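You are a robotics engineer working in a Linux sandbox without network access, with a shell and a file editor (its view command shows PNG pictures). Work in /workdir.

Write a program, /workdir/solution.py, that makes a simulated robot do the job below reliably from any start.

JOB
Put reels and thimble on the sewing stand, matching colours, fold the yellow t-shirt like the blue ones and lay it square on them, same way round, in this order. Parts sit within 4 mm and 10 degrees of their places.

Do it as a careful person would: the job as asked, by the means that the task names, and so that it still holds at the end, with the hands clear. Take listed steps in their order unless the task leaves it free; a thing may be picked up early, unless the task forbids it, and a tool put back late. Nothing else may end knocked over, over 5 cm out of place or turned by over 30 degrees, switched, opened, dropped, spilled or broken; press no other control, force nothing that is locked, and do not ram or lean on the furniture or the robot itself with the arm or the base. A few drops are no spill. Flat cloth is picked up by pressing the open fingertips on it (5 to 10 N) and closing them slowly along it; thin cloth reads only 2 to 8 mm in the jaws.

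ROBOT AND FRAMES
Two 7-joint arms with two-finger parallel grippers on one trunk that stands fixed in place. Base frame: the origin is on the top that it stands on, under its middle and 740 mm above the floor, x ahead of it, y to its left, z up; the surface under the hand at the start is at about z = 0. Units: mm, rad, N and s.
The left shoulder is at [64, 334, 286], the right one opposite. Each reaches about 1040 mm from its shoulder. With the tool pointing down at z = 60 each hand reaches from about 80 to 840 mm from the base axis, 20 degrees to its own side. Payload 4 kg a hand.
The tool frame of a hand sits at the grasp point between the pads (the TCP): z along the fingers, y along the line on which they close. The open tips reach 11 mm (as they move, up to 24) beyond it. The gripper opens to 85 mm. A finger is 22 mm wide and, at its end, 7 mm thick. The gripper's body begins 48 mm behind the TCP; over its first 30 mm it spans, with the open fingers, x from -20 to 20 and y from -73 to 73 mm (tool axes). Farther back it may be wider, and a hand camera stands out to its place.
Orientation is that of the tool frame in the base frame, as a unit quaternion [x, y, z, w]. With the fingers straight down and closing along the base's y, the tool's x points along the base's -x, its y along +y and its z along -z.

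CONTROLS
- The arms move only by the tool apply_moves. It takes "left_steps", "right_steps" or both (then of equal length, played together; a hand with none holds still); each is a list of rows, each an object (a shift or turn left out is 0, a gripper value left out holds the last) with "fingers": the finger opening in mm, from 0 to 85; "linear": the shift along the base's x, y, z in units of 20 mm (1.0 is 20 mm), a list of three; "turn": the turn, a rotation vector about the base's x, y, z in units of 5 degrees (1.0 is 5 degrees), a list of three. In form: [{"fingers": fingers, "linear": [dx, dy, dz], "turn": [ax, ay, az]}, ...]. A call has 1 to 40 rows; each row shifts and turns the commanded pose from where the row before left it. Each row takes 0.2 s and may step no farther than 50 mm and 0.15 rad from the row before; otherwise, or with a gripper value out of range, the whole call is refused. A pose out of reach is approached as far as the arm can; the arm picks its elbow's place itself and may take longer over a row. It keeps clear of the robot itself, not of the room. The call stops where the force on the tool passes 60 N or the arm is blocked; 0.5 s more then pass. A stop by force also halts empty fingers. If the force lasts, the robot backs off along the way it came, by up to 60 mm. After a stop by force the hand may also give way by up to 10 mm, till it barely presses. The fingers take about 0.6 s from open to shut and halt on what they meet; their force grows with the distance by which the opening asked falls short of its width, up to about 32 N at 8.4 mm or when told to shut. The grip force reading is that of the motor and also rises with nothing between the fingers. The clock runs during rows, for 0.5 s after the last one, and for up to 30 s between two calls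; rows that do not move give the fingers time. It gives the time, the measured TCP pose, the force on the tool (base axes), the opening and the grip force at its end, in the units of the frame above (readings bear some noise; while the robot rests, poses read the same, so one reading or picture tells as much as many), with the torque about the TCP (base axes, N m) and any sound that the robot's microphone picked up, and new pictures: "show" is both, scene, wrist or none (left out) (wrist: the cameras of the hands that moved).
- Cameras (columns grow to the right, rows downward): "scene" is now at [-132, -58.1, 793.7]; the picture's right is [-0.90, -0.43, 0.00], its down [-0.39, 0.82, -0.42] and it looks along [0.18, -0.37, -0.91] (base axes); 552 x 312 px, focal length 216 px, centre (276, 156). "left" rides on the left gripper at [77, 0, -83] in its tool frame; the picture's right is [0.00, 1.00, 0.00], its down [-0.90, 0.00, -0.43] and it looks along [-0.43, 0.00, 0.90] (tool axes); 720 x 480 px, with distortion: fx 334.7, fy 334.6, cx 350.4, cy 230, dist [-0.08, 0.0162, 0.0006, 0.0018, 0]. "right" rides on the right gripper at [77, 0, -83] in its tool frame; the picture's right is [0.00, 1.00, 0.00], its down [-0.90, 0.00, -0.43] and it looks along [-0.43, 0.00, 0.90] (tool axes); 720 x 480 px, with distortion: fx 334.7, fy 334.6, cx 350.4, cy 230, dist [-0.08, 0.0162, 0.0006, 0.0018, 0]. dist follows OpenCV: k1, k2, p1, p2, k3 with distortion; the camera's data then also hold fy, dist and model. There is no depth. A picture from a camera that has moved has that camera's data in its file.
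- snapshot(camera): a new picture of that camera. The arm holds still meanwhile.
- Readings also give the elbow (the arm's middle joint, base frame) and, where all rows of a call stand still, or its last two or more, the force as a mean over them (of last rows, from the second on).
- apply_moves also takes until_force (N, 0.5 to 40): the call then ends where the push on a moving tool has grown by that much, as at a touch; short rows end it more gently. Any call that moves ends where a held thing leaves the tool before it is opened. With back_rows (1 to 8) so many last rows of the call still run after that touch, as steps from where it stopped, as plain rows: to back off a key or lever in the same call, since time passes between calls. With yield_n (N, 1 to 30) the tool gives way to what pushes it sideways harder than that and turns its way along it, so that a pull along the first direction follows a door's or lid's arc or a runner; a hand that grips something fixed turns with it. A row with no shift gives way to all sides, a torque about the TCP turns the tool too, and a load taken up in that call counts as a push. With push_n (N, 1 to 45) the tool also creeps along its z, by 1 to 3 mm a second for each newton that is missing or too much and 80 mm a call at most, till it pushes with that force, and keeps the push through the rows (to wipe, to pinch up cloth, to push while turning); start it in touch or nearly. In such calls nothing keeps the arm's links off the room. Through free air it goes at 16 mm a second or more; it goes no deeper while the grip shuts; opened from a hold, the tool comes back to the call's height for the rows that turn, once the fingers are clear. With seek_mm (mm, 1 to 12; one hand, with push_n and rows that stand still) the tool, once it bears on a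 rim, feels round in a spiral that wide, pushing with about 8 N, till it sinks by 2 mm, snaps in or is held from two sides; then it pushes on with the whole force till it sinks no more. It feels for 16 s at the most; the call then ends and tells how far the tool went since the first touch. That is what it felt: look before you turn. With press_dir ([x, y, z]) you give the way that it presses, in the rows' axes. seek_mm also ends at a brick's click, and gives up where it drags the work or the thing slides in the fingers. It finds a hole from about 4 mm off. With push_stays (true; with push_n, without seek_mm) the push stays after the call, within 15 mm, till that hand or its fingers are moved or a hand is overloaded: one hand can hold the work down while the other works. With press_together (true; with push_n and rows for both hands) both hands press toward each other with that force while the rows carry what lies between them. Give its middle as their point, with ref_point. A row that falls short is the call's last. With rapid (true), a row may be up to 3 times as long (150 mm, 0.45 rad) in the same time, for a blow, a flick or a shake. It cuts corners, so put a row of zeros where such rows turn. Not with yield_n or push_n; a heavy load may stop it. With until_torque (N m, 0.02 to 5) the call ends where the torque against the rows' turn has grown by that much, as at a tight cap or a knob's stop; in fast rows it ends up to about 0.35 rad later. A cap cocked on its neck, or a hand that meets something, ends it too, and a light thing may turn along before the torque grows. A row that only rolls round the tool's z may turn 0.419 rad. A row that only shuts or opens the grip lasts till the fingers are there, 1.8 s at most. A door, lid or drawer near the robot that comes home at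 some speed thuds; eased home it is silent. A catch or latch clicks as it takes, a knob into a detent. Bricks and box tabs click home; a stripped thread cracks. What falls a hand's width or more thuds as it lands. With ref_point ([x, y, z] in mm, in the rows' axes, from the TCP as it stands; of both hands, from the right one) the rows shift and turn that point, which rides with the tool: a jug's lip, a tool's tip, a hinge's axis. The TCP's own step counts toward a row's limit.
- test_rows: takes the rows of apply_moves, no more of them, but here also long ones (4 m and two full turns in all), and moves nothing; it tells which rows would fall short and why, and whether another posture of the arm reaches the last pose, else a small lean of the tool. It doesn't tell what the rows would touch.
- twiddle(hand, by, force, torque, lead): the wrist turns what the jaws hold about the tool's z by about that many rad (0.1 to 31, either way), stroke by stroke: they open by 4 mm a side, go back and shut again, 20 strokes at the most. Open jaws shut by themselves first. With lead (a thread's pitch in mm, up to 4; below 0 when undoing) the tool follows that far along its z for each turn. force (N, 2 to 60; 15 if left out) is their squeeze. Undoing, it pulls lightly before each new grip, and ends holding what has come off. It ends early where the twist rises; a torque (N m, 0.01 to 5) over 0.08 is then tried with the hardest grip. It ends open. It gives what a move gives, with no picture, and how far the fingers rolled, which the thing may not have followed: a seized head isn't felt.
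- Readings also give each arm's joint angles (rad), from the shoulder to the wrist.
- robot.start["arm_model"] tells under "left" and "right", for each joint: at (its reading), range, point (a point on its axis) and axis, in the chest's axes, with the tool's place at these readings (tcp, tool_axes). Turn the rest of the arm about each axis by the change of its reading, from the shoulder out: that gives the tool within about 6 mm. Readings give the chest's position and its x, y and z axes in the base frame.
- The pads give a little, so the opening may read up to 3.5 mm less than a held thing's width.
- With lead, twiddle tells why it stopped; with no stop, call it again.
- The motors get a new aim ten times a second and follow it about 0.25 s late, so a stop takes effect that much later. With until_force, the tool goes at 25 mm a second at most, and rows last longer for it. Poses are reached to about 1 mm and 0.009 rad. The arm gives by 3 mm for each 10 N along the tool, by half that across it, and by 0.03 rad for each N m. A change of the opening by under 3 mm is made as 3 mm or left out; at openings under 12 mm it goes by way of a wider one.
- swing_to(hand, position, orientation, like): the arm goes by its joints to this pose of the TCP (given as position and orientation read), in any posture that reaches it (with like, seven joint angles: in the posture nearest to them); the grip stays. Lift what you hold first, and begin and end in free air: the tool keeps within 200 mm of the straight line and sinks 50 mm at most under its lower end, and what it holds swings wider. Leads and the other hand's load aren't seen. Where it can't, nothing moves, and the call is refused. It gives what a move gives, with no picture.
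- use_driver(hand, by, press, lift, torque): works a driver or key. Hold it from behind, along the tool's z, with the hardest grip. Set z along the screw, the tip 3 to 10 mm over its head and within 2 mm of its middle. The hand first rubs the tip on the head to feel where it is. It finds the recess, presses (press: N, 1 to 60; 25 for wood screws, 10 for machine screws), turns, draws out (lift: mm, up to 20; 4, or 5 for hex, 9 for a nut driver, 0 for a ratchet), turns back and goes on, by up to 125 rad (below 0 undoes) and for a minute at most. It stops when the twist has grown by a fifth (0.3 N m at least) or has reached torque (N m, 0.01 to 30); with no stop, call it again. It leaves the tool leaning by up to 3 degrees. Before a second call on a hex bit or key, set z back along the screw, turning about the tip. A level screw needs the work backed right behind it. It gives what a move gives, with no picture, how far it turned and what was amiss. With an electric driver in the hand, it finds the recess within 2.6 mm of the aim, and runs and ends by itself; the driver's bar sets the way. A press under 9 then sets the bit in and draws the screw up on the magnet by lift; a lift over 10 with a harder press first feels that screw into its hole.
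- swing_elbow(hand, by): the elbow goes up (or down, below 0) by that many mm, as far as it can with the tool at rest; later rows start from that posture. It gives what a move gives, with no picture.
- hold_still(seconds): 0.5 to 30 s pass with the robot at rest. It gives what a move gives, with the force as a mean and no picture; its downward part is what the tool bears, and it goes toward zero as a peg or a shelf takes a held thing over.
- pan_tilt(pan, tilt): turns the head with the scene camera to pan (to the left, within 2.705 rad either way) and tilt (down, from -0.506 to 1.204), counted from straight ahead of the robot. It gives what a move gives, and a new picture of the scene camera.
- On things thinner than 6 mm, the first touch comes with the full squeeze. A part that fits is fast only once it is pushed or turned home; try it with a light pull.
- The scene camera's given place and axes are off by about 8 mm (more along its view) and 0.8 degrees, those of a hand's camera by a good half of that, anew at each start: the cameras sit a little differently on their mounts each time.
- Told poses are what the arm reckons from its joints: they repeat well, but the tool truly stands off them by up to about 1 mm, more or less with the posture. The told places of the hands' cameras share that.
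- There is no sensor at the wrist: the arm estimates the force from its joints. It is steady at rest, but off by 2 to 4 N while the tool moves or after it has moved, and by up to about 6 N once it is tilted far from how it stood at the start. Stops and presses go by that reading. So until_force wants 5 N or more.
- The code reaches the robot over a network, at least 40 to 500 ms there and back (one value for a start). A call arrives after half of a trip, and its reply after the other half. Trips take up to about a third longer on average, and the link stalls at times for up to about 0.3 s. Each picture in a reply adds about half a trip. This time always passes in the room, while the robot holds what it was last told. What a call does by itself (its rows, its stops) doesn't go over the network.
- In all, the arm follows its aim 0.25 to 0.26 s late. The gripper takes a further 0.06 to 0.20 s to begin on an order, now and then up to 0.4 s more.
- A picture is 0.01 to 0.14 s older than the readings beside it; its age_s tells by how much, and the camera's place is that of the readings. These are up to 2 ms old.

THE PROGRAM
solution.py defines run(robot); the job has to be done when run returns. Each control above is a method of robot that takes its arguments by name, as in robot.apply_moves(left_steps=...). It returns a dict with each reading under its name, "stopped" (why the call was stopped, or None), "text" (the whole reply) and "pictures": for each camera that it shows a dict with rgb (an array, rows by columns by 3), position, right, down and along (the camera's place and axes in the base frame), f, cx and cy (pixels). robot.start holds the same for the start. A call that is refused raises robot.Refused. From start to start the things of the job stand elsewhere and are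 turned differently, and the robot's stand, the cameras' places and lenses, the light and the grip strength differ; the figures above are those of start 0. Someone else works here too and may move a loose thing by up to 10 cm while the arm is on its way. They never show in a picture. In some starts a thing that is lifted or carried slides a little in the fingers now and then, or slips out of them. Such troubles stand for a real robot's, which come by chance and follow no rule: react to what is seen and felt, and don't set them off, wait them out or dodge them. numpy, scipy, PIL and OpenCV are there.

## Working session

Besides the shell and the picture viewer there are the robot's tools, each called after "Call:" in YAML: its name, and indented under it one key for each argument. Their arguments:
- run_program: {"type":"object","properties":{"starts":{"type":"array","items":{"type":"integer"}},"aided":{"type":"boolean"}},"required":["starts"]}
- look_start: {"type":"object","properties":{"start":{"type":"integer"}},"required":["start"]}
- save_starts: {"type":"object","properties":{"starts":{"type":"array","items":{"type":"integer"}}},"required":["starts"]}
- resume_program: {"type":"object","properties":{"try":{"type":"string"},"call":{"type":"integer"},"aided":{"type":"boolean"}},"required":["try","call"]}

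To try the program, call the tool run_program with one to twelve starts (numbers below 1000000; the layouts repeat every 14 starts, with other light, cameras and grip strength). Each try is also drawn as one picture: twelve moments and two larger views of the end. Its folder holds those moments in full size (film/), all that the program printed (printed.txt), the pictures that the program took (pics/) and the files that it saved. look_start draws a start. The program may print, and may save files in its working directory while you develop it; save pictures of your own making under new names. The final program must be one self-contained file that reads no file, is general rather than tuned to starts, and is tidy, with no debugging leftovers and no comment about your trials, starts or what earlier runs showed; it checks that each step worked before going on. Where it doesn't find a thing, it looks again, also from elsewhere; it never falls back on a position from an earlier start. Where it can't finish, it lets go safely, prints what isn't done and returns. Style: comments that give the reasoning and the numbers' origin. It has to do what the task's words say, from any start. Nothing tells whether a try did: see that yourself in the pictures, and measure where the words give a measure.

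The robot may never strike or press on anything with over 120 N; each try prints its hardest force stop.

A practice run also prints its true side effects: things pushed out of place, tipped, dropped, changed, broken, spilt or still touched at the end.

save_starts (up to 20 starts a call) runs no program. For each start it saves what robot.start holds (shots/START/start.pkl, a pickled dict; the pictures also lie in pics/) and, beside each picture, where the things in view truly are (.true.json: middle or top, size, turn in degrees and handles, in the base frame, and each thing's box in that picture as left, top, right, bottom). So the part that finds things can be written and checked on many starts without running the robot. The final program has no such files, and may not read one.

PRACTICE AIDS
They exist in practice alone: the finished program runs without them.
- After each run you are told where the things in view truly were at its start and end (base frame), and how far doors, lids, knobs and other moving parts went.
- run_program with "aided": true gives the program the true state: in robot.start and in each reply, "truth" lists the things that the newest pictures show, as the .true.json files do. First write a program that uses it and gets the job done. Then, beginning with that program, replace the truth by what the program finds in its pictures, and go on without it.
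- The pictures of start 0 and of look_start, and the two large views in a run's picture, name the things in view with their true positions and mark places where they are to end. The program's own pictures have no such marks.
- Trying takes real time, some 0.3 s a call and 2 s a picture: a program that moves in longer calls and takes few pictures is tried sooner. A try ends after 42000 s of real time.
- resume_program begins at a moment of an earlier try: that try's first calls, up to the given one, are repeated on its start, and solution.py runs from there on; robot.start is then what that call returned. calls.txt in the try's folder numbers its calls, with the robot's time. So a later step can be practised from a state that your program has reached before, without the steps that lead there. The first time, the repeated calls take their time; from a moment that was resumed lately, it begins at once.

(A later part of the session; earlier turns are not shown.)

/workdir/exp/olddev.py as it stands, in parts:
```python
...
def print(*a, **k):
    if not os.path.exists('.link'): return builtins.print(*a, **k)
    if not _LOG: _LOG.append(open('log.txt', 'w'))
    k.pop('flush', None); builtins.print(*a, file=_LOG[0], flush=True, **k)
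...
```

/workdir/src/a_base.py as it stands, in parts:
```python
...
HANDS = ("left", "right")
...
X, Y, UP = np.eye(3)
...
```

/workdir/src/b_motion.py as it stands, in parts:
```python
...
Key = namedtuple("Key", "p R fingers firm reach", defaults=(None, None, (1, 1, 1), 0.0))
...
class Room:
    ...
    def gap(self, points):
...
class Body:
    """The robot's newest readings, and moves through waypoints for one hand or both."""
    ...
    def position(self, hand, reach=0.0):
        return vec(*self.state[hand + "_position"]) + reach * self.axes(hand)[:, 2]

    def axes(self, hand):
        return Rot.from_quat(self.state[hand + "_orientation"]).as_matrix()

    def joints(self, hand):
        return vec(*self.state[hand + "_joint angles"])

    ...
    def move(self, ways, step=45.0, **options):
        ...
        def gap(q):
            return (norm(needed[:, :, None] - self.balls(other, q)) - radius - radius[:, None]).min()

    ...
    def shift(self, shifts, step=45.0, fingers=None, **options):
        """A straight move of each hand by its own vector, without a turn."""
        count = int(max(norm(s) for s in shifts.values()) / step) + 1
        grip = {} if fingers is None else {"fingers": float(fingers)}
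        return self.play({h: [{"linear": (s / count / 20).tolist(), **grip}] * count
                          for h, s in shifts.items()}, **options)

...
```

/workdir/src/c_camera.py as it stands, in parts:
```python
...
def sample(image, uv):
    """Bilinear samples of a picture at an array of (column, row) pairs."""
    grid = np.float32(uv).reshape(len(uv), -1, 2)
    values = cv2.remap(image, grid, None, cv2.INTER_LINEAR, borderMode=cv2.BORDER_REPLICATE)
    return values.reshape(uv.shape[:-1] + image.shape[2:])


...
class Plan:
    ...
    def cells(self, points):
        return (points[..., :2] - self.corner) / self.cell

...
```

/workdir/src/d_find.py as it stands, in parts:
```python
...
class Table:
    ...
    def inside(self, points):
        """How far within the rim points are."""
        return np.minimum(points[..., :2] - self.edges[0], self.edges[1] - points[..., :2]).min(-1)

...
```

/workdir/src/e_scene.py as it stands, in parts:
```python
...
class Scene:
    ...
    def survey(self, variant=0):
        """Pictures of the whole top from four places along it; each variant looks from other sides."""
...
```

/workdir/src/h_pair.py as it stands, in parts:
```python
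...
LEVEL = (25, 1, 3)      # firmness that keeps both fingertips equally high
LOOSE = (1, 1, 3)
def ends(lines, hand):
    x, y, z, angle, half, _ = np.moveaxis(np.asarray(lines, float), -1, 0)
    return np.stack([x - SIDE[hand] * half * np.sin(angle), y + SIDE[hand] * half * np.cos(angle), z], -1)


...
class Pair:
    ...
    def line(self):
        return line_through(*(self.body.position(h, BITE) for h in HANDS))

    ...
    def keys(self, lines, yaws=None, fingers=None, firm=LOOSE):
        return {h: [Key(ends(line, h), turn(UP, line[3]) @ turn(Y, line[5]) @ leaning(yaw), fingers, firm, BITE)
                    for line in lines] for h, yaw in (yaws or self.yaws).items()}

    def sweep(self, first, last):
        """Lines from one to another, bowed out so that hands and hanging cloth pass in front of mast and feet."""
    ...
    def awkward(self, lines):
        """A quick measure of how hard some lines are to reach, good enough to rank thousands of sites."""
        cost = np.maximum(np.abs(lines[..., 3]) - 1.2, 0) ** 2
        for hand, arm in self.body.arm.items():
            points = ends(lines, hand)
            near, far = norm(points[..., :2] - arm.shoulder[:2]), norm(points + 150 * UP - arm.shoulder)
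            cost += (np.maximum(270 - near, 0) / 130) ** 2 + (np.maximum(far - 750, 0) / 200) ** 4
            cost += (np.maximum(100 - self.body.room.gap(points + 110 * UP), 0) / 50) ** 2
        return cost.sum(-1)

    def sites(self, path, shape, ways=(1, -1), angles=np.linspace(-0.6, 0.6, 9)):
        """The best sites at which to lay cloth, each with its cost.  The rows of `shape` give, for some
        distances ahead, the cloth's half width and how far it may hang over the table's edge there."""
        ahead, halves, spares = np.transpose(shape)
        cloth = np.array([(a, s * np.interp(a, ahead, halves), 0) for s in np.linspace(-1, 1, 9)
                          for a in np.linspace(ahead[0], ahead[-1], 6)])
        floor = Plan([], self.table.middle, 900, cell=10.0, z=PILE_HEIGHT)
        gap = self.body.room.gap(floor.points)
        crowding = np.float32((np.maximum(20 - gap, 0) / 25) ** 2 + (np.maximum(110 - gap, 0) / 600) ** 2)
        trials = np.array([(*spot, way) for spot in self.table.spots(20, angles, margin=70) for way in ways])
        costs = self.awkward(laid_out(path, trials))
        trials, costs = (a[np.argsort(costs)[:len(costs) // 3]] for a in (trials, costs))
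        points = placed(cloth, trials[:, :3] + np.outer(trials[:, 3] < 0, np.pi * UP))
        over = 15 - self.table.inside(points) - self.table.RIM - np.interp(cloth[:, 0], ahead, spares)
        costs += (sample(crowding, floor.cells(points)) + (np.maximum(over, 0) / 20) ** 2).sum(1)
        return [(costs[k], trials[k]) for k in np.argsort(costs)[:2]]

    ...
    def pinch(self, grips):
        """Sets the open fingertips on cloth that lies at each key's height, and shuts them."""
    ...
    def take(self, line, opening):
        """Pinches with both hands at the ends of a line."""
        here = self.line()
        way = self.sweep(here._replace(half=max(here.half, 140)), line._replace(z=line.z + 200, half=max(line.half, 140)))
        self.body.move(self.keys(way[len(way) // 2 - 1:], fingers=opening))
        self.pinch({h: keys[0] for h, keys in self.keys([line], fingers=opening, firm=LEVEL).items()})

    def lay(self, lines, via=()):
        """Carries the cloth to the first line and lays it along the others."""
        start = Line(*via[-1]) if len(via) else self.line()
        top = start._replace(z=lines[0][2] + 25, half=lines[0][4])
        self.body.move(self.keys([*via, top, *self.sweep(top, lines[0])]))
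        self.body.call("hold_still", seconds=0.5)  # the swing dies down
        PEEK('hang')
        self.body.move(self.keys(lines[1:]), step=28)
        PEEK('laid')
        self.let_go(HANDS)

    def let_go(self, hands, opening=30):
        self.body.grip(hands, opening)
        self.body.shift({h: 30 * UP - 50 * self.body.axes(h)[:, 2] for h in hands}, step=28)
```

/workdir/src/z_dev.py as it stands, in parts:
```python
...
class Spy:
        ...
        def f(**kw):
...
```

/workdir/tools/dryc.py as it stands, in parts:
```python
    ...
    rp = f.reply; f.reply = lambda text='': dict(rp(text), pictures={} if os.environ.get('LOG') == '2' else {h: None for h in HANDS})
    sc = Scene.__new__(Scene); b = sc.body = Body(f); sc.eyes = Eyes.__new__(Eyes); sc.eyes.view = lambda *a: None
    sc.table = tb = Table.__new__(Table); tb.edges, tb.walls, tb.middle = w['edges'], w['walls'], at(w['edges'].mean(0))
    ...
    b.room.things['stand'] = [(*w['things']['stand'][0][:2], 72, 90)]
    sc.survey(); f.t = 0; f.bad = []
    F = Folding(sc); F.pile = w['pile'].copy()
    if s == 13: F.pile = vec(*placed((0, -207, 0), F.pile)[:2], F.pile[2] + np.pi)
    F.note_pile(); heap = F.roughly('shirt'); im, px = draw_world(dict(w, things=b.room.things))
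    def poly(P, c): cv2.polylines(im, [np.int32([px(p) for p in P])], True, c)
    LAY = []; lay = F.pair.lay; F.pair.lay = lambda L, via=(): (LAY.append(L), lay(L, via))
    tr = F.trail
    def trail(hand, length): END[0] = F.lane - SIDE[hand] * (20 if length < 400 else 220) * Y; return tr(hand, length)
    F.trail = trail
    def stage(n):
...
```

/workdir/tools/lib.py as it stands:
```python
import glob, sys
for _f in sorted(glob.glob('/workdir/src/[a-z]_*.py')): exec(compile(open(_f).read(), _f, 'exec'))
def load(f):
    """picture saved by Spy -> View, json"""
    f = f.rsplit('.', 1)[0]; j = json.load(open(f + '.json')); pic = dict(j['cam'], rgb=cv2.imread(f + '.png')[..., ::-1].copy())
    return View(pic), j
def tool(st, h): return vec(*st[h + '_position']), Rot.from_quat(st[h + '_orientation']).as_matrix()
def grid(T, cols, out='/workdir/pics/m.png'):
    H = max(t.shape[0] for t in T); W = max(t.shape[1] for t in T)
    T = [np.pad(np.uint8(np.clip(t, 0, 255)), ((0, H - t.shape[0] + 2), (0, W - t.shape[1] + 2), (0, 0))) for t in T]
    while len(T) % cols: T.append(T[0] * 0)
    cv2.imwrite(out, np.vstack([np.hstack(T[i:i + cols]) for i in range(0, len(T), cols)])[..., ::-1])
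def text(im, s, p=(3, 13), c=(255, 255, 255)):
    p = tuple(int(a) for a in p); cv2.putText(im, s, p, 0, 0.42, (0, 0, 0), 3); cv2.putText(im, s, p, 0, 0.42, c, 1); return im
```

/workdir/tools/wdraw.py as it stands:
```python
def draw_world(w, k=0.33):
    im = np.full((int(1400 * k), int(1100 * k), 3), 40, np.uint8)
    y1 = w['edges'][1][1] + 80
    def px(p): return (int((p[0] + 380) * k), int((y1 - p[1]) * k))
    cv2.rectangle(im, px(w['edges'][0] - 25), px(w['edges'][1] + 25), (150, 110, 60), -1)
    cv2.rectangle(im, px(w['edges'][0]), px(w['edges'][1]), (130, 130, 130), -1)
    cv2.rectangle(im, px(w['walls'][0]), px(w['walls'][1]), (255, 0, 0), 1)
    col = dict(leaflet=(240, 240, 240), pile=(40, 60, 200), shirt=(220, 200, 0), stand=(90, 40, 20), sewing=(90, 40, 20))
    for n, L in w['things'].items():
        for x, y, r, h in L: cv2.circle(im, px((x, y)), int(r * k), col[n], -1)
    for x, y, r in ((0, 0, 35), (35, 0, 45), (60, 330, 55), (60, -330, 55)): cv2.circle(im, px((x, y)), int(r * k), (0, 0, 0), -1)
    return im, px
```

View /workdir/pics/m.png

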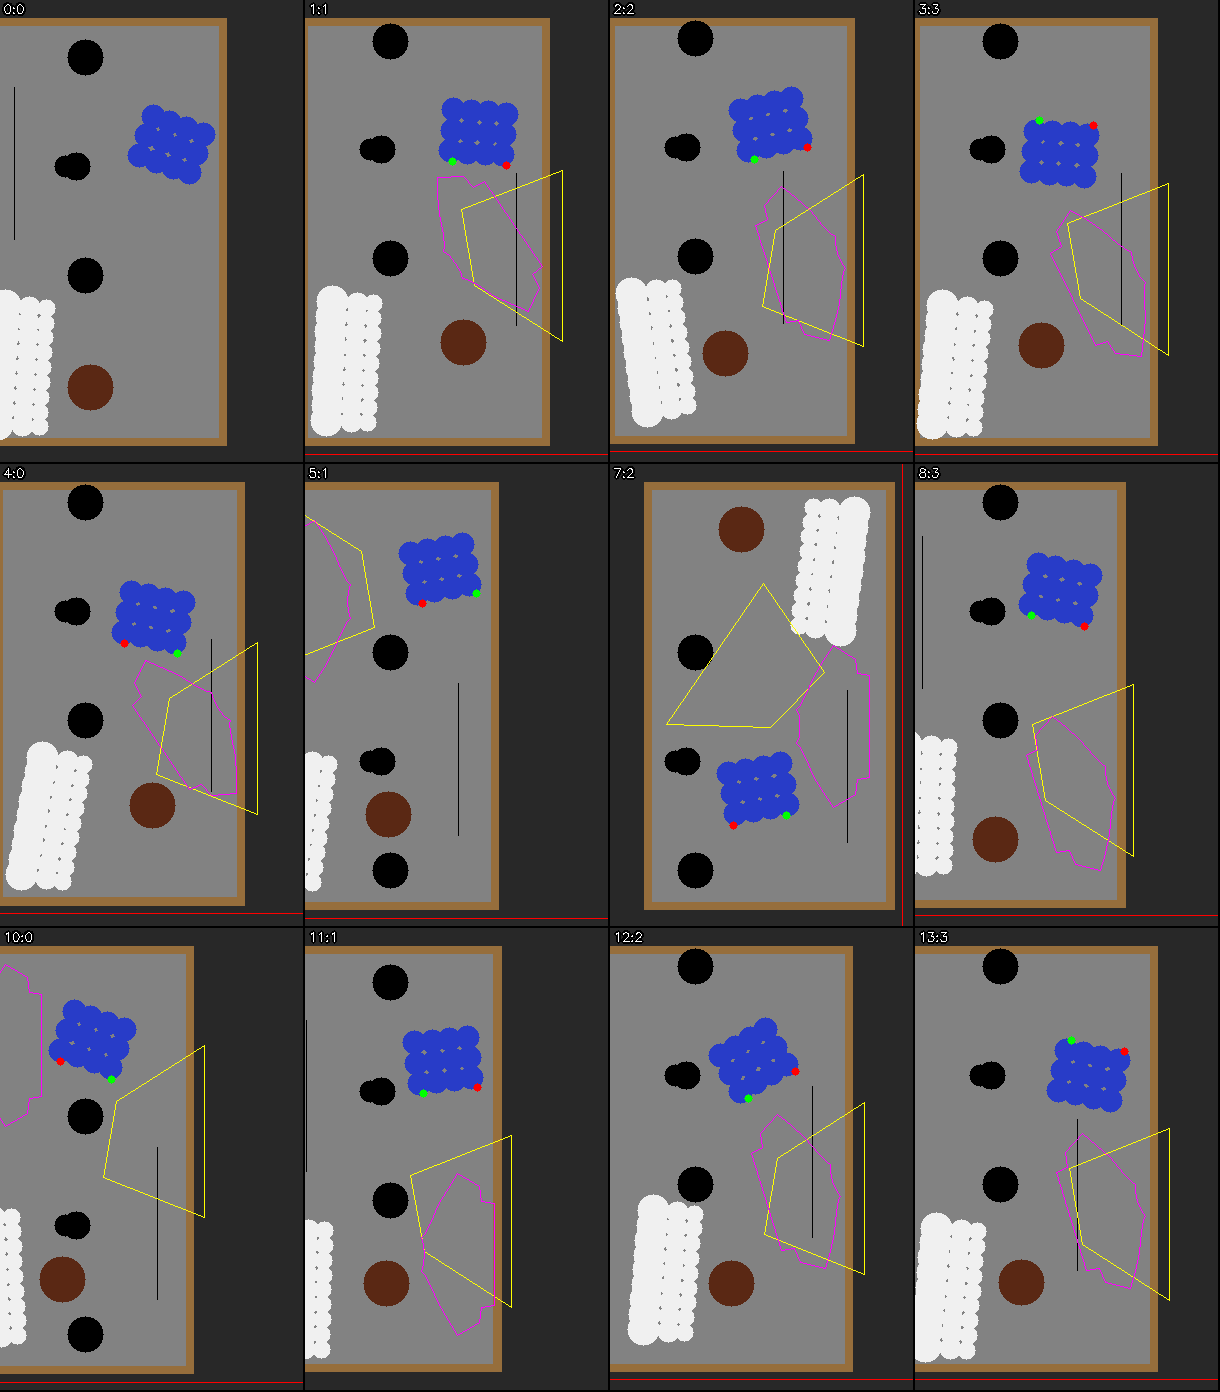

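```bash
cd /workdir && python3 - <<'EOF'
p = open('src/h_pair.py').read()
p = p.replace('''            cost += (np.maximum(100 - self.body.room.gap(points + 110 * UP), 0) / 50) ** 2
''', '''            cost += (np.maximum(80 - self.body.room.gap(points + 110 * UP), 0) / 50) ** 2
            cost += (np.maximum(150 - points[..., 0], 0) / 30) ** 2  # in front of mast and feet
''')
p = p.replace('''        over = 15 - self.table.inside(points) - self.table.RIM - np.interp(cloth[:, 0], ahead, spares)
        costs += (sample(crowding, floor.cells(points)) + (np.maximum(over, 0) / 20) ** 2).sum(1)''', '''        over = np.maximum(15 - self.table.inside(points) - self.table.RIM, 0) / np.interp(cloth[:, 0], ahead, 20 + 2 * spares)
        costs += (sample(crowding, floor.cells(points)) + over ** 2).sum(1)''')
p = p.replace('''        self.body.shift({h: 30 * UP - 50 * self.body.axes(h)[:, 2] for h in hands}, step=28)''', '''        self.body.move({h: Key(self.body.position(h, -50) + 30 * UP) for h in hands}, step=28)''')
open('src/h_pair.py', 'w').write(p)
EOF
python3 tools/dryc.py 0:0 1:1 2:2 3:3 4:0 5:1 7:2 8:3 10:0 11:1 12:2 13:3 | cut -c1-400; cp pics/m.png pics/m1.png; LOG=1 python3 - <<'EOF' 2>&1 | cut -c1-220 | tail -42
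import sys; sys.argv = ['x', '13:3']
s = open('/workdir/tools/dryc.py').read().replace("b = sc.body = Body(f)", "b = sc.body = Body(f); cl = b.call; b.call = lambda c, **k: (lambda r: (print(c, traceback.extract_stack()[-5].name, len(k.get('left_steps', k.get('right_steps', []))), round(f.t), *[f'{np.int_(b.position(h))} {b.joints(h)}' for h in HANDS]), r)[1])(cl(c, **k))")
exec(s)
EOF
```

```text
0:0  grab 16;  spread 52;  halve 86  JUMP 0.8;  finish 144  ARMS -7  ARMS 4  ARMS 3; cpu 12
1:1  grab 17;  spread 53;  halve 79  ROOM -16  ROOM -16  ROOM -9;  finish 108; cpu 11
2:2  grab 25;  spread 61;  halve 94  ROOM -6;  finish 141  ROOM -13; cpu 12
3:3  grab 21;  spread 57;  halve 79;  finish 122  ROOM -67  ROOM -60; cpu 11
4:0  grab 21;  spread 57;  halve 99  ARMS -78 ROOM -42  ARMS -70  ARMS -73  ARMS -51;  finish 141  ROOM -69  ROOM -69; cpu 12
5:1  grab 12;  spread 52;  halve 126  ARMS -10  ARMS -6  ARMS 2  ARMS -1  ARMS -2  ARMS -9  ARMS -39  ARMS -41  ARMS -61  ARMS -60  ARMS -53;  finish 168  JUMP 0.8; cpu 13
7:2  grab 32;  spread 76  JUMP 0.6;  halve 112  ARMS -5;  finish 149; cpu 11
8:3  grab 24;  spread 59;  halve 86;  finish 138  ARMS -1; cpu 12
10:0  grab 15;  spread 55  ROOM -15;  halve 113  ARMS 5  SHORT left row 13 10mm 0.01rad q=[-0.82, 0.59, -1.49, 2.53, 0.57, 0.88, -2.51] ARMS -27 JUMP 0.7  ARMS -7  ARMS -7  ARMS 4  ARMS -4;  finish 157  ARMS 5 ROOM -16  ROOM -7  ROOM -2; cpu 12
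11:1  grab 31;  spread 69;  halve 98  ROOM -10  ROOM -10  ROOM -21;  finish 157; cpu 12
12:2  grab 24;  spread 59;  halve 96  ARMS 3  ARMS -26  ROOM -61  ROOM -61  ROOM -73;  finish 132; cpu 11
13:3  grab 16;  spread 55;  halve 82  ROOM -15  ROOM -15;  finish 135; cpu 10
   OPTION 0.0 0.42 [ 351.9 -314.     0.     0.9  135.     0. ] [ 314.9 -435.4   20.     0.2  133.    -0.6] [-1.6 -1.6]
   OPTION 0.0 2.67 [ 351.9 -314.     0.    -2.3  135.     0. ] [ 435.5 -393.6   20.     0.3  133.     0.6] [-1.6 -1.6]
   OPTION 0.0 1.22 [ 351.9 -314.     0.    -2.3  135.     0. ] [ 435.5 -413.6   20.     0.3  133.     0.6] [-1.6 -1.6]
apply_moves take 10 60 [ 269 -253  308] [ 1.1  0.8 -0.4  0.7  0.3  1.6 -0.6] [ 365 -540  308] [-0.9  0.2 -0.3  1.6 -0.   1.4  0.2]
apply_moves take 9 62 [ 243 -225  216] [ 1.1  0.8 -0.4  1.1  0.3  1.4 -0.7] [ 460 -402  216] [-0.5  0.4 -0.4  1.8  0.1  1.1 -0.6]
apply_moves pinch 5 64 [ 247 -228   46] [ 1.1  1.  -0.3  1.3  0.3  1.  -0.8] [ 456 -399   46] [-0.4  0.6 -0.3  2.   0.3  0.5 -0.8]
apply_moves pinch 3 65 [ 247 -228   23] [ 1.1  1.  -0.3  1.3  0.4  0.9 -0.8] [ 456 -399   23] [-0.3  0.7 -0.2  2.   0.3  0.5 -0.8]
apply_moves pinch 1 66 [ 247 -228   23] [ 1.1  1.  -0.3  1.3  0.4  0.9 -0.8] [ 456 -399   23] [-0.3  0.7 -0.2  2.   0.3  0.5 -0.8]
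apply_moves lay 17 70 [ 246 -312  405] [ 0.8  1.  -0.8  0.4 -0.2  1.7  0.1] [ 276 -573  410] [-1.   0.2 -0.2  1.3  0.   1.9 -0.6]
hold_still halve 0 70 [ 246 -312  405] [ 0.8  1.  -0.8  0.4 -0.2  1.7  0.1] [ 276 -573  410] [-1.   0.2 -0.2  1.3  0.   1.9 -0.6]
swing_elbow move 0 71 [ 246 -312  405] [ 0.9  0.9 -0.   0.4 -0.9  1.8  0.3] [ 276 -573  410] [-1.   0.2 -0.2  1.3  0.   1.9 -0.6]
apply_moves lay 24 77 [ 289 -304   35] [ 1.6  1.2  0.6  0.9 -0.2  1.1  0.1] [ 325 -568   34] [-1.8  0.9 -0.8  2.4 -0.  -0.1 -0.1]
apply_moves let_go 1 77 [ 289 -304   35] [ 1.6  1.2  0.6  0.9 -0.2  1.1  0.1] [ 325 -568   34] [-1.8  0.9 -0.8  2.4 -0.  -0.1 -0.1]
swing_elbow move 0 79 [ 289 -304   35] [ 1.4  1.1 -0.   0.9  0.4  1.2 -0.1] [ 325 -568   34] [-1.8  0.9 -0.8  2.4 -0.  -0.1 -0.1]
swing_elbow move 0 80 [ 289 -304   35] [ 1.4  1.1 -0.   0.9  0.4  1.2 -0.1] [ 325 -568   34] [-1.2  0.7  0.   2.4 -1.7  0.6  1.5]
apply_moves let_go 6 82 [ 271 -308  112] [ 1.4  1.  -0.   0.8  0.4  1.3 -0.1] [ 297 -572  105] [-1.3  0.5  0.1  2.4 -1.3  0.7  1.1]
  halve 82  ROOM -15  ROOM -15;apply_moves overlook 9 85 [ 341 -263  240] [ 1.1  0.8 -0.2  0.9  0.2  1.3  0.2] [ 331 -589  236] [-1.1  0.3  0.   1.9 -0.5  1.1  1.1]
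apply_moves overlook 8 87 [ 403 -223  353] [ 0.9  0.8 -0.3  0.6  0.1  1.6  0.5] [ 361 -603  353] [-1.   0.2 -0.2  1.5 -0.2  1.5  1.7]
   OPTION 0 0.53 [ 370.5 -331.9    0.     1.7   82.5    0. ] [356.6  90.5  62.    1.4  82.5   0.5] [-3.1  0. ]
   OPTION 0 0.48 [ 370.5 -331.9    0.    -1.4   82.5    0. ] [356.6  90.5  62.   -1.8  82.5  -0.5] [ 0.  -3.1]
   OPTION 0 0.68 [ 398.6 -517.8    0.     1.7   82.5    0. ] [320.6 -94.   62.    1.4  82.5  -0.5] [-3.1  0. ]
   OPTION 0 1.53 [ 398.6 -517.8    0.    -1.4   82.5    0. ] [320.6 -94.   62.   -1.8  82.5   0.5] [ 0.  -3.1]
apply_moves take 13 90 [ 426 -227  336] [ 0.9  0.8 -0.2  0.6  0.1  1.6  0.2] [ 335 -579  336] [-0.8  0.2  0.1  1.5 -0.2  1.5  0. ]
apply_moves take 13 93 [ 450 -232  319] [ 0.9  0.9 -0.1  0.5  0.1  1.6 -0.2] [ 310 -555  319] [-0.6  0.2  0.3  1.6 -0.2  1.5 -1.6]
apply_moves take 13 96 [ 494 -262  271] [ 0.9  1.  -0.1  0.4  0.1  1.5 -0.1] [ 253 -472  269] [-0.6  0.2  0.5  1.9 -0.4  1.5 -2.7]
apply_moves take 13 100 [ 502 -275  254] [ 0.9  1.  -0.1  0.4  0.1  1.5  0.1] [ 243 -440  252] [-0.6  0.2  0.4  2.  -0.3  1.5 -2. ]
apply_moves take 13 103 [ 503 -281  246] [ 0.9  1.  -0.1  0.4  0.1  1.4  0.2] [ 243 -423  244] [-0.6  0.2  0.2  2.  -0.2  1.5 -1.2]
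apply_moves take 13 106 [ 504 -288  238] [ 0.9  1.1 -0.1  0.4  0.1  1.4  0.2] [ 243 -405  236] [-0.6  0.2 -0.   2.  -0.2  1.4 -0.4]
apply_moves take 12 109 [ 504 -294  231] [ 0.9  1.1 -0.1  0.4  0.1  1.4  0.3] [ 242 -388  229] [-0.6  0.2 -0.2  2.  -0.1  1.4  0.3]
apply_moves take 12 112 [ 505 -300  223] [ 0.9  1.1 -0.1  0.4  0.1  1.4  0.4] [ 241 -371  222] [-0.6  0.2 -0.4  2.   0.   1.4  1. ]
apply_moves take 12 115 [ 506 -306  216] [ 0.9  1.1 -0.2  0.4  0.1  1.4  0.4] [ 240 -353  214] [-0.6  0.3 -0.6  2.1  0.1  1.3  1.7]
apply_moves pinch 6 117 [ 451 -317   46] [ 1.   1.3 -0.2  0.4  0.1  1.3  0.4] [ 289 -349   46] [-0.8  0.6 -0.5  2.4  0.   0.3  2.1]
apply_moves pinch 3 118 [ 451 -317   24] [ 1.   1.3 -0.2  0.4  0.1  1.3  0.4] [ 289 -349   25] [-0.8  0.7 -0.5  2.4  0.   0.3  2.1]
apply_moves pinch 1 119 [ 451 -317   24] [ 1.   1.3 -0.2  0.4  0.1  1.3  0.4] [ 289 -349   25] [-0.8  0.7 -0.5  2.4  0.   0.3  2.1]
apply_moves lay 15 123 [ 448 -312  446] [ 1.   0.8 -0.2  0.4  0.2  1.4  0.4] [ 302 -342  445] [-0.9  0.1 -0.5  1.5 -0.4  2.   2. ]
apply_moves lay 15 126 [429  53 428] [ 0.4  0.4 -0.4  1.   0.   1.8  1.1] [275  81 428] [ 0.7  0.5 -0.8  1.   0.3  1.8  0.1]
hold_still finish 0 126 [429  53 428] [ 0.4  0.4 -0.4  1.   0.   1.8  1.1] [275  81 428] [ 0.7  0.5 -0.8  1.   0.3  1.8  0.1]
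swing_elbow move 0 128 [429  53 428] [ 0.4  0.4 -0.4  1.   0.   1.8  1.1] [275  81 428] [ 1.1  0.4  0.   1.  -0.   1.8  0.3]
apply_moves lay 21 133 [439  82  76] [-0.2  0.8 -0.6  1.9 -0.1  0.5  1.6] [277 114  76] [1.2 1.  0.  1.  0.1 1.6 0.2]
apply_moves let_go 1 134 [439  82  76] [-0.2  0.8 -0.6  1.9 -0.1  0.5  1.6] [277 114  76] [1.2 1.  0.  1.  0.1 1.6 0.2]
apply_moves let_go 3 135 [443 106 150] [-0.3  0.6 -0.7  1.9 -0.2  0.7  1.6] [281 137 150] [1.2 1.  0.  0.8 0.1 1.8 0.2]
  finish 135; cpu 11
```

View /workdir/pics/m1.png

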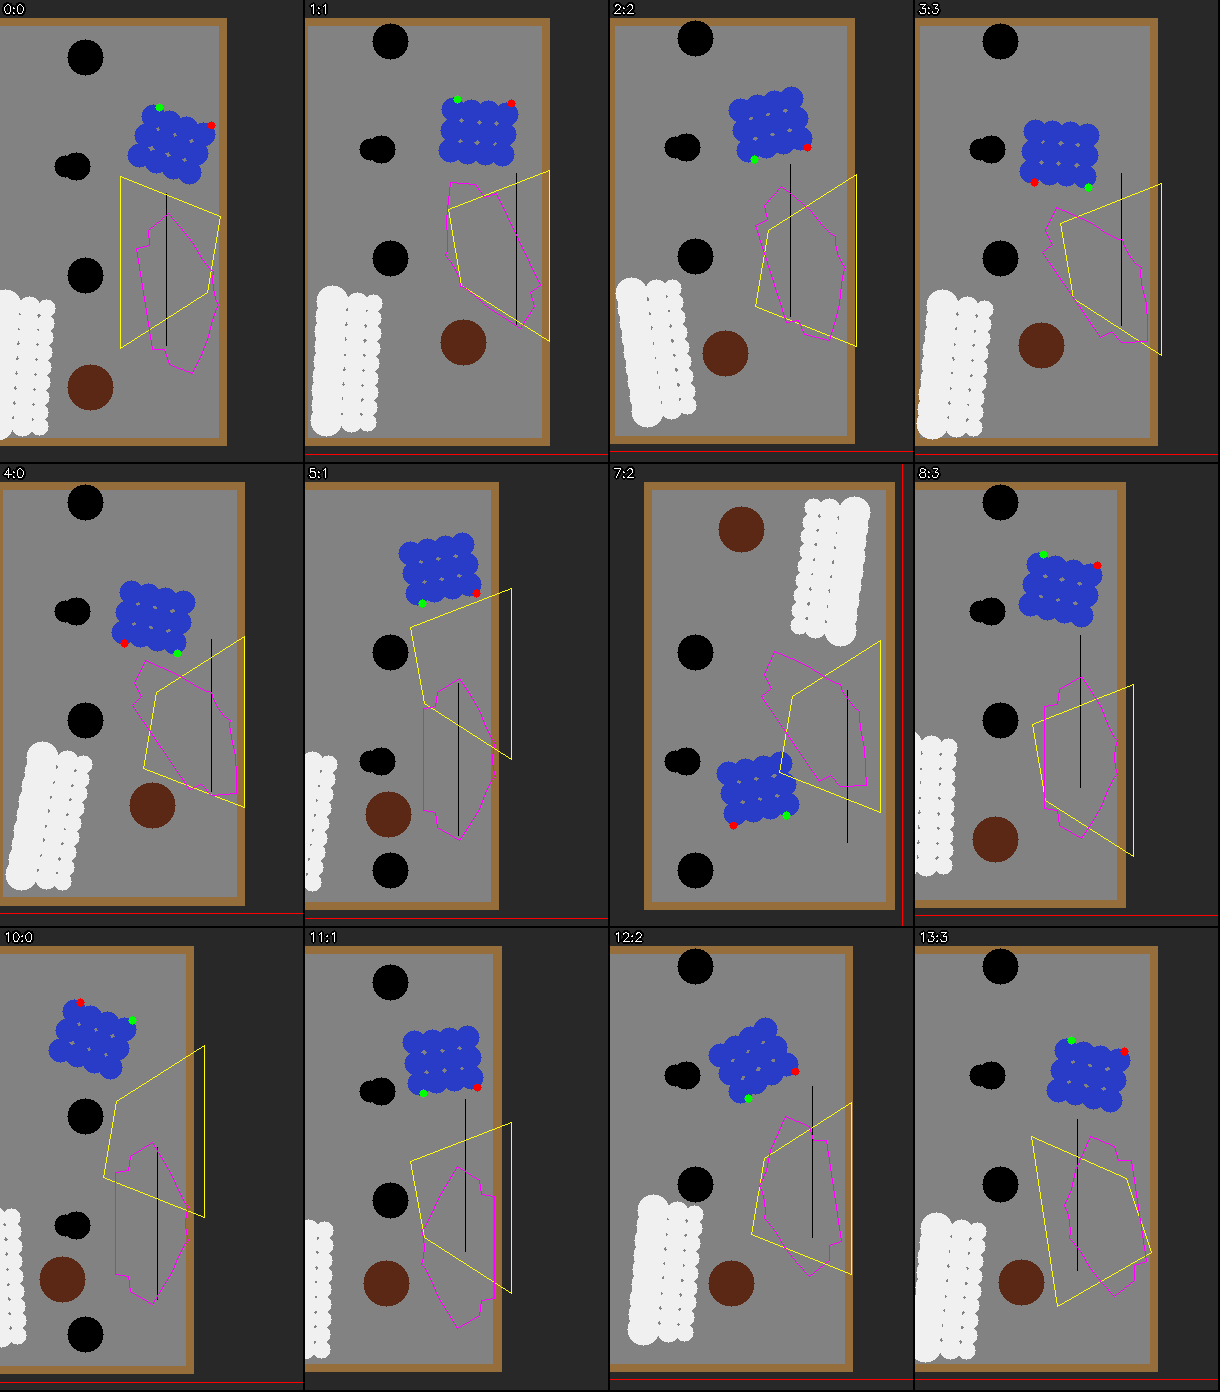

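```bash
cd /workdir && python3 - <<'EOF'
p = open('src/h_pair.py').read()
i = p.index('        here = self.line()\n        way = self.sweep'); j = p.index('    def lay(')
p = p[:i] + '''        here, grips = self.line(), {h: keys[0] for h, keys in self.keys([line], fingers=opening, firm=LEVEL).items()}
        way = self.sweep(here._replace(half=max(here.half, 150)), line._replace(z=line.z + 200, half=max(line.half, 150)))
        self.body.move({h: [key._replace(p=ends(over, h), firm=LOOSE) for over in way[len(way) // 2 - 1:]]
                        for h, key in grips.items()})
        self.pinch(grips)

''' + p[j:]
open('src/h_pair.py', 'w').write(p)
EOF
python3 tools/dryc.py 13:0 13:1 13:2 13:3 2:0 2:1 2:2 2:3 0:0 0:1 0:2 0:3 | cut -c1-300; PRM='dict(twist=np.pi/2)' python3 tools/dryc.py 13:0 13:1 2:2 2:3 0:0 0:3 | cut -c1-300
```

```text
13:0  grab 16;  spread 55;  halve 93;  finish 146  ARMS -1  ARMS -2; cpu 11
13:1  grab 16;  spread 55;  halve 79;  finish 134  ARMS 2; cpu 12
13:2  grab 16;  spread 55;  halve 88;  finish 116; cpu 10
13:3  grab 16;  spread 55;  halve 81  ROOM -15  ROOM -15;  finish 109; cpu 10
2:0  grab 25;  spread 61;  halve 101  ARMS -1  ARMS -72  ARMS -91  ARMS -78  ARMS -87  ARMS -6;  finish 161; cpu 12
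2:1  grab 25;  spread 61;  halve 87;  finish 121; cpu 11
2:2  grab 25;  spread 61;  halve 94  ROOM -6;  finish 152; cpu 11
2:3  grab 25;  spread 61;  halve 88;  finish 149  ROOM -11  ROOM -13; cpu 11
0:0  grab 16;  spread 52;  halve 86  JUMP 0.8;  finish 142  ARMS -7  ARMS -3  ARMS -7; cpu 11
0:1  grab 16;  spread 52;  halve 79  ROOM -22;  finish 135; cpu 11
0:2  grab 16;  spread 52;  halve 92  JUMP 0.8  ROOM -57  ROOM -54;  finish 127; cpu 11
0:3  grab 16;  spread 52;  halve 81  ROOM -16  ROOM -16  ROOM -36;  finish 114; cpu 13
13:0  grab 16;  spread 55;  halve 93;  finish 164  ROOM -20  ROOM -20  ROOM -6; cpu 12
13:1  grab 16;  spread 55;  halve 79;  finish 149  ROOM -20  ROOM -20  ROOM -6; cpu 12
2:2  grab 25;  spread 61;  halve 94  ROOM -6;  finish 150  ARMS 3; cpu 11
2:3  grab 25;  spread 61;  halve 88;  finish 155  ARMS -0  ARMS -4  ARMS -4; cpu 12
0:0  grab 16;  spread 52;  halve 86  JUMP 0.8;  finish 158  ARMS -7  JUMP 0.8; cpu 11
0:3  grab 16;  spread 52;  halve 81  ROOM -16  ROOM -16  ROOM -36;  finish 114; cpu 10
```

```bash
cd /workdir && python3 - <<'EOF'
s = open('tools/dryc.py').read()
s = s.replace("    sc.survey(); f.t = 0; f.bad = []\n", """    sc.survey(); f.t = 0; f.bad = []
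    if os.environ.get('LOG'):
        cl = b.call
        def call(c, **k):
            r = cl(c, **k); who = [x.name for x in traceback.extract_stack() if x.name not in ('call', 'play', 'move', 'shift', 'grip', 'travel', 'raise_elbow')][-1]
            print(c[:5], who, len(k.get('left_steps', k.get('right_steps', []))), round(f.t), *[f'{np.int_(b.position(h)).tolist()} {np.round(b.joints(h), 1).tolist()}'.replace(', ', ',') for h in HANDS], r['text'][6:].replace('\\n', ' ')); return r
        b.call = call
""")
open('tools/dryc.py', 'w').write(s)
EOF
LOG=1 python3 tools/dryc.py 2:0 | sed -n '/spread 6/,$p' | cut -c1-200; LOG=1 python3 tools/dryc.py 0:2 | sed -n '/spread 5/,/halve 9/p' | cut -c1-200
```

```text
  spread 61;apply overlook 8 64 [350,-159,353] [1.1,0.5,0.1,1.1,0.0,1.4,-0.3] [350,-523,353] [-1.2,0.3,-0.6,1.5,-0.1,1.6,1.4] 
   OPTION 0.0 1.06 [ 373.8 -238.9    0.    -0.7  135.     0. ] [ 308.9 -375.4   20.     0.2  133.    -0.6] [-1.6 -1.6]
   OPTION 0.0 0.47 [ 373.8 -238.9    0.    -0.7  135.     0. ] [ 307.5 -389.4   20.     0.3  133.    -0.6] [-1.6 -1.6]
   OPTION 0.0 0.29 [ 373.8 -238.9    0.     2.4  135.     0. ] [ 449.5 -353.6   20.     0.3  133.     0.6] [-1.6 -1.6]
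   OPTION 0.0 0.29 [ 373.8 -238.9    0.     2.4  135.     0. ] [ 449.5 -333.6   20.     0.3  133.     0.6] [-1.6 -1.6]
apply take 12 67 [233,-200,303] [1.4,0.6,0.3,1.0,-0.2,1.5,-1.8] [485,-405,303] [-0.7,0.4,-0.7,1.5,0.2,1.4,0.8] 
apply take 11 70 [273,-346,216] [1.3,1.0,0.3,0.6,-0.4,1.4,-2.0] [474,-127,217] [0.0,0.5,-0.6,1.6,0.3,1.2,0.1]  ARMS -1
swing pinch 0 71 [273,-346,216] [1.3,1.0,0.3,0.6,-0.4,1.4,-2.0] [474,-127,217] [0.5,0.4,0.0,1.6,-0.0,1.1,0.4] 
apply pinch 5 73 [283,-338,46] [1.3,1.2,0.3,0.6,-0.4,1.3,-1.9] [464,-138,46] [0.4,0.7,0.0,1.8,-0.0,0.6,0.4] 
apply pinch 3 74 [283,-338,24] [1.3,1.2,0.3,0.7,-0.4,1.3,-1.9] [464,-138,23] [0.4,0.7,0.0,1.9,-0.0,0.6,0.4] 
apply pinch 1 75 [283,-338,24] [1.3,1.2,0.3,0.7,-0.4,1.3,-1.9] [464,-138,23] [0.4,0.7,0.0,1.9,-0.0,0.6,0.4] 
apply lay 15 78 [326,-349,430] [1.3,0.7,0.4,0.6,-0.3,1.4,-1.7] [542,-222,431] [0.4,0.5,0.1,0.8,0.2,1.9,0.3]  ARMS -72
apply lay 15 82 [333,-288,423] [1.4,0.8,0.4,0.4,-0.1,1.7,-1.3] [586,-314,420] [0.5,0.7,0.4,0.8,0.4,1.9,-0.2]  ARMS -91
apply lay 15 85 [384,-238,416] [1.3,0.6,0.3,0.7,0.1,1.4,-0.6] [579,-390,411] [0.6,0.6,0.5,1.1,0.6,1.6,-0.8]  ARMS -78
swing lay 0 87 [384,-238,416] [1.3,0.6,0.3,0.7,0.1,1.4,-0.6] [579,-390,411] [0.3,0.6,0.0,1.1,0.8,1.8,-1.0] 
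apply lay 15 91 [458,-216,405] [1.4,0.8,0.5,0.6,0.4,1.5,0.1] [546,-447,407] [0.1,0.5,0.1,1.1,0.6,1.7,-1.3]  ARMS -87
hold_ lay 0 91 [458,-216,405] [1.4,0.8,0.5,0.6,0.4,1.5,0.1] [546,-447,407] [0.1,0.5,0.1,1.1,0.6,1.7,-1.3] 
swing lay 0 92 [458,-216,405] [1.3,0.8,-0.0,0.6,0.8,1.6,-0.0] [546,-447,407] [0.1,0.5,0.1,1.1,0.6,1.7,-1.3] 
apply lay 14 96 [276,-273,290] [1.3,0.9,-0.2,0.6,0.4,1.7,-0.1] [354,-519,290] [-0.7,0.2,0.1,1.7,-0.2,1.4,-0.4]  ARMS -6
apply lay 13 99 [419,-223,34] [0.7,1.4,-0.5,0.4,0.0,1.6,0.4] [497,-477,34] [-0.1,1.1,0.1,1.2,0.2,1.4,-1.2] 
apply let_go 1 100 [419,-223,34] [0.7,1.4,-0.5,0.4,0.0,1.6,0.4] [497,-477,34] [-0.1,1.1,0.1,1.2,0.2,1.4,-1.2] 
apply let_go 3 101 [445,-214,105] [0.6,1.3,-0.6,0.4,-0.0,1.7,0.4] [524,-469,105] [-0.1,1.0,0.1,1.0,0.2,1.6,-1.1] 
  halve 101  ARMS -1  ARMS -72  ARMS -91  ARMS -78  ARMS -87  ARMS -6;swing overlook 0 103 [445,-214,105] [0.7,1.3,0.0,0.4,-0.5,1.7,0.5] [524,-469,105] [-0.1,1.0,0.1,1.0,0.2,1.6,-1.1] 
apply overlook 9 105 [404,-197,229] [0.9,0.9,0.1,0.8,-0.4,1.5,0.6] [423,-515,229] [-0.5,0.4,-0.2,1.7,0.2,1.2,-0.0] 
apply overlook 9 108 [364,-180,353] [1.0,0.6,0.1,0.9,-0.2,1.5,0.6] [322,-561,353] [-1.1,0.2,-0.3,1.5,-0.1,1.6,1.6] 
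   OPTION 0 0.36 [ 354.4 -284.6    0.     1.9   82.5    0. ] [319.6 -18.6  62.   -1.4  82.5   0.5] [ 0.  -3.1]
   OPTION 0 0.85 [ 354.4 -284.6    0.    -1.3   82.5    0. ] [319.6 -18.6  62.    1.8  82.5  -0.5] [-3.1  0. ]
   OPTION 0 5.2 [ 409.9 -464.2    0.     1.9   82.5    0. ] [278.8 164.9  62.   -1.4  82.5  -0.5] [-3.1 -3.1]
   OPTION 0 278.23 [ 409.9 -464.2    0.    -1.3   82.5    0. ] [278.8 164.9  62.    1.8  82.5   0.5] [-3.1  0. ]
apply take 10 110 [297,-200,322] [1.1,0.6,-0.1,0.9,0.1,1.5,1.6] [393,-504,322] [-0.8,0.2,-0.2,1.6,-0.1,1.4,0.5] 
apply take 9 113 [234,-214,294] [1.2,0.6,-0.3,1.1,0.4,1.4,2.5] [457,-452,294] [-0.5,0.3,-0.2,1.6,0.0,1.3,-0.7] 
apply take 9 115 [208,-321,215] [1.2,0.7,-0.4,1.4,0.5,0.7,2.6] [496,-240,216] [0.0,0.4,-0.2,1.7,0.1,1.0,-1.5] 
apply pinch 5 117 [273,-302,45] [1.1,0.9,-0.3,1.5,0.6,0.4,2.6] [433,-260,46] [0.1,0.6,-0.1,2.1,0.2,0.5,-1.6] 
apply pinch 3 118 [273,-302,25] [1.1,0.9,-0.3,1.5,0.6,0.4,2.6] [433,-260,23] [0.1,0.7,-0.1,2.1,0.2,0.4,-1.6] 
apply pinch 1 119 [273,-302,25] [1.1,0.9,-0.3,1.5,0.6,0.4,2.6] [433,-260,23] [0.1,0.7,-0.1,2.1,0.2,0.4,-1.6] 
apply lay 17 123 [287,-296,443] [1.4,0.4,-0.1,1.4,1.0,0.8,2.7] [451,-331,450] [-0.1,0.2,-0.2,1.1,0.0,1.8,-1.8] 
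apply lay 17 127 [288,-280,444] [1.5,0.4,0.0,1.2,0.7,1.1,1.6] [446,-326,449] [-0.1,0.2,-0.2,1.1,0.0,1.8,-1.9] 
apply lay 17 131 [291,-259,445] [1.5,0.5,0.2,1.0,0.3,1.3,0.4] [440,-321,448] [-0.1,0.2,-0.2,1.2,0.0,1.8,-2.0] 
apply lay 17 135 [297,-229,446] [1.4,0.7,0.4,0.5,-0.2,1.8,-1.4] [432,-313,447] [-0.1,0.2,-0.2,1.2,0.0,1.9,-2.2] 
apply lay 17 139 [322,-131,442] [1.2,0.6,0.4,0.6,-0.2,1.9,-1.3] [386,-271,442] [-0.1,0.2,-0.3,1.2,0.0,1.9,-1.8] 
apply lay 17 143 [331,-107,441] [1.2,0.5,0.4,0.7,-0.2,1.9,-1.1] [370,-255,440] [-0.3,0.3,-0.6,1.2,0.0,1.9,0.3] 
apply lay 17 147 [341,-82,439] [1.1,0.5,0.4,0.8,-0.2,1.9,-0.9] [353,-238,438] [-0.6,0.4,-1.2,1.3,0.1,1.9,2.3] 
swing lay 0 148 [341,-82,439] [1.1,0.5,0.4,0.8,-0.2,1.9,-0.9] [353,-238,438] [0.1,0.2,0.0,1.3,-0.2,2.0,2.7] 
apply lay 17 152 [391,22,428] [0.8,0.4,0.2,1.0,-0.1,1.8,0.7] [239,-10,428] [0.9,0.2,-0.2,1.2,0.0,1.8,0.7] 
hold_ lay 0 152 [391,22,428] [0.8,0.4,0.2,1.0,-0.1,1.8,0.7] [239,-10,428] [0.9,0.2,-0.2,1.2,0.0,1.8,0.7] 
apply lay 21 157 [401,-8,76] [1.0,1.0,0.2,1.2,0.1,1.4,0.5] [241,-44,77] [0.0,0.6,-0.8,2.4,-0.3,0.1,1.4] 
apply let_go 1 158 [401,-8,76] [1.0,1.0,0.2,1.2,0.1,1.4,0.5] [241,-44,77] [0.0,0.6,-0.8,2.4,-0.3,0.1,1.4] 
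swing let_go 0 159 [401,-8,76] [1.0,1.0,0.2,1.2,0.1,1.4,0.5] [241,-44,77] [0.6,0.5,0.0,2.4,-1.4,0.5,2.6] 
apply let_go 3 161 [407,-32,150] [1.0,0.9,0.2,1.0,0.1,1.7,0.5] [247,-66,151] [0.6,0.2,0.1,2.4,-0.9,0.7,2.1] 
  finish 161; cpu 11
  spread 52;apply overlook 12 55 [262,-152,353] [1.3,0.5,-0.0,1.1,0.2,1.5,-1.3] [321,-491,353] [-1.4,0.4,-1.1,1.5,0.1,1.7,2.0] 
   OPTION 0.0 0.67 [ 340.2 -395.1    0.    -0.7  135.     0. ] [ 286.3 -432.5   20.     0.   133.    -0.6] [-1.6 -1.6]
   OPTION 0.0 0.77 [ 340.2 -395.1    0.    -0.7  135.     0. ] [ 286.3 -452.5   20.     0.   133.    -0.6] [-1.6 -1.6]
   OPTION 0.0 51.76 [ 340.2 -395.1    0.     2.4  135.     0. ] [ 405.1 -378.6   20.     0.2  133.     0.6] [ 1.6 -1.6]
   OPTION 0.0 51.77 [ 340.2 -395.1    0.     2.4  135.     0. ] [ 405.1 -398.6   20.     0.2  133.     0.6] [ 1.6 -1.6]
swing take 0 56 [262,-152,353] [1.3,0.5,-0.0,1.1,0.2,1.5,-1.3] [321,-491,353] [-0.7,0.2,0.0,1.5,-0.2,1.7,2.3] 
apply take 11 59 [301,-171,326] [1.0,0.5,-0.2,1.1,0.2,1.4,-0.4] [303,-500,326] [-0.5,0.2,0.2,1.6,-0.1,1.7,0.8] 
apply take 10 61 [337,-190,302] [0.9,0.7,-0.4,0.9,0.3,1.5,0.5] [287,-508,301] [-0.4,0.2,0.4,1.7,-0.1,1.6,-0.5] 
apply take 10 64 [439,-282,216] [0.9,1.1,-0.5,0.4,0.4,1.6,1.2] [243,-509,216] [-0.3,0.2,0.6,2.0,-0.1,1.3,-1.3] 
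swing pinch 0 66 [439,-282,216] [1.0,1.1,0.0,0.4,-0.0,1.6,1.3] [243,-509,216] [-0.3,0.2,0.6,2.0,-0.1,1.3,-1.3] 
apply pinch 5 67 [431,-293,46] [1.0,1.3,-0.0,0.4,-0.1,1.4,1.3] [252,-491,46] [-0.0,0.5,0.5,2.4,-0.0,0.3,-1.8] 
apply pinch 3 69 [431,-293,24] [1.0,1.3,-0.0,0.4,-0.1,1.4,1.3] [252,-491,25] [-0.1,0.6,0.5,2.5,-0.0,0.2,-1.8] 
apply pinch 1 69 [431,-293,24] [1.0,1.3,-0.0,0.4,-0.1,1.4,1.3] [252,-491,25] [-0.1,0.6,0.5,2.5,-0.0,0.2,-1.8] 
apply lay 11 73 [385,-244,355] [0.6,1.0,-0.4,0.4,-0.5,1.7,1.4] [201,-456,356] [-0.8,0.2,0.5,1.8,-0.3,1.9,-1.0] 
apply lay 11 76 [311,-265,424] [1.1,0.7,-0.1,0.5,-0.1,1.7,0.8] [208,-511,422] [-1.6,0.1,-0.3,1.5,-0.3,2.0,-0.8]  JUMP 0.8
apply lay 10 79 [238,-299,403] [0.8,1.0,-0.4,0.4,-0.7,1.8,0.3] [228,-565,409] [-1.3,0.2,-0.5,1.3,0.0,1.9,-0.7] 
hold_ lay 0 79 [238,-299,403] [0.8,1.0,-0.4,0.4,-0.7,1.8,0.3] [228,-565,409] [-1.3,0.2,-0.5,1.3,0.0,1.9,-0.7] 
swing lay 0 80 [238,-299,403] [0.9,1.0,-0.0,0.4,-1.0,1.9,0.4] [228,-565,409] [-1.3,0.2,-0.5,1.3,0.0,1.9,-0.7] 
apply lay 13 83 [436,-299,284] [1.0,1.0,0.4,0.4,-0.6,1.6,0.7] [437,-559,285] [-0.8,0.5,-0.5,1.3,0.3,1.6,-1.3] 
apply lay 13 87 [278,-296,34] [1.8,1.1,0.7,1.4,-0.3,0.6,0.4] [279,-566,35] [-1.7,0.7,-0.6,2.4,0.3,0.0,-0.7]  ROOM -57
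apply let_go 1 88 [278,-296,34] [1.8,1.1,0.7,1.4,-0.3,0.6,0.4] [279,-566,35] [-1.7,0.7,-0.6,2.4,0.3,0.0,-0.7]  ROOM -54
swing let_go 0 89 [278,-296,34] [1.4,1.0,-0.0,1.3,0.7,0.7,-0.3] [279,-566,35] [-1.7,0.7,-0.6,2.4,0.3,0.0,-0.7] 
swing let_go 0 91 [278,-296,34] [1.4,1.0,-0.0,1.3,0.7,0.7,-0.3] [279,-566,35] [-1.2,0.6,0.0,2.4,-1.5,0.4,1.2] 
apply let_go 3 92 [256,-288,108] [1.4,0.8,-0.1,1.4,0.6,0.8,-0.2] [260,-569,111] [-1.1,0.3,0.2,2.4,-0.9,0.6,0.6] 
  halve 92  JUMP 0.8  ROOM -57  ROOM -54;apply overlook 9 94 [315,-260,231] [1.1,0.7,-0.3,1.2,0.4,1.1,0.2] [297,-591,232] [-1.1,0.2,0.1,1.9,-0.4,1.1,1.0] 
```

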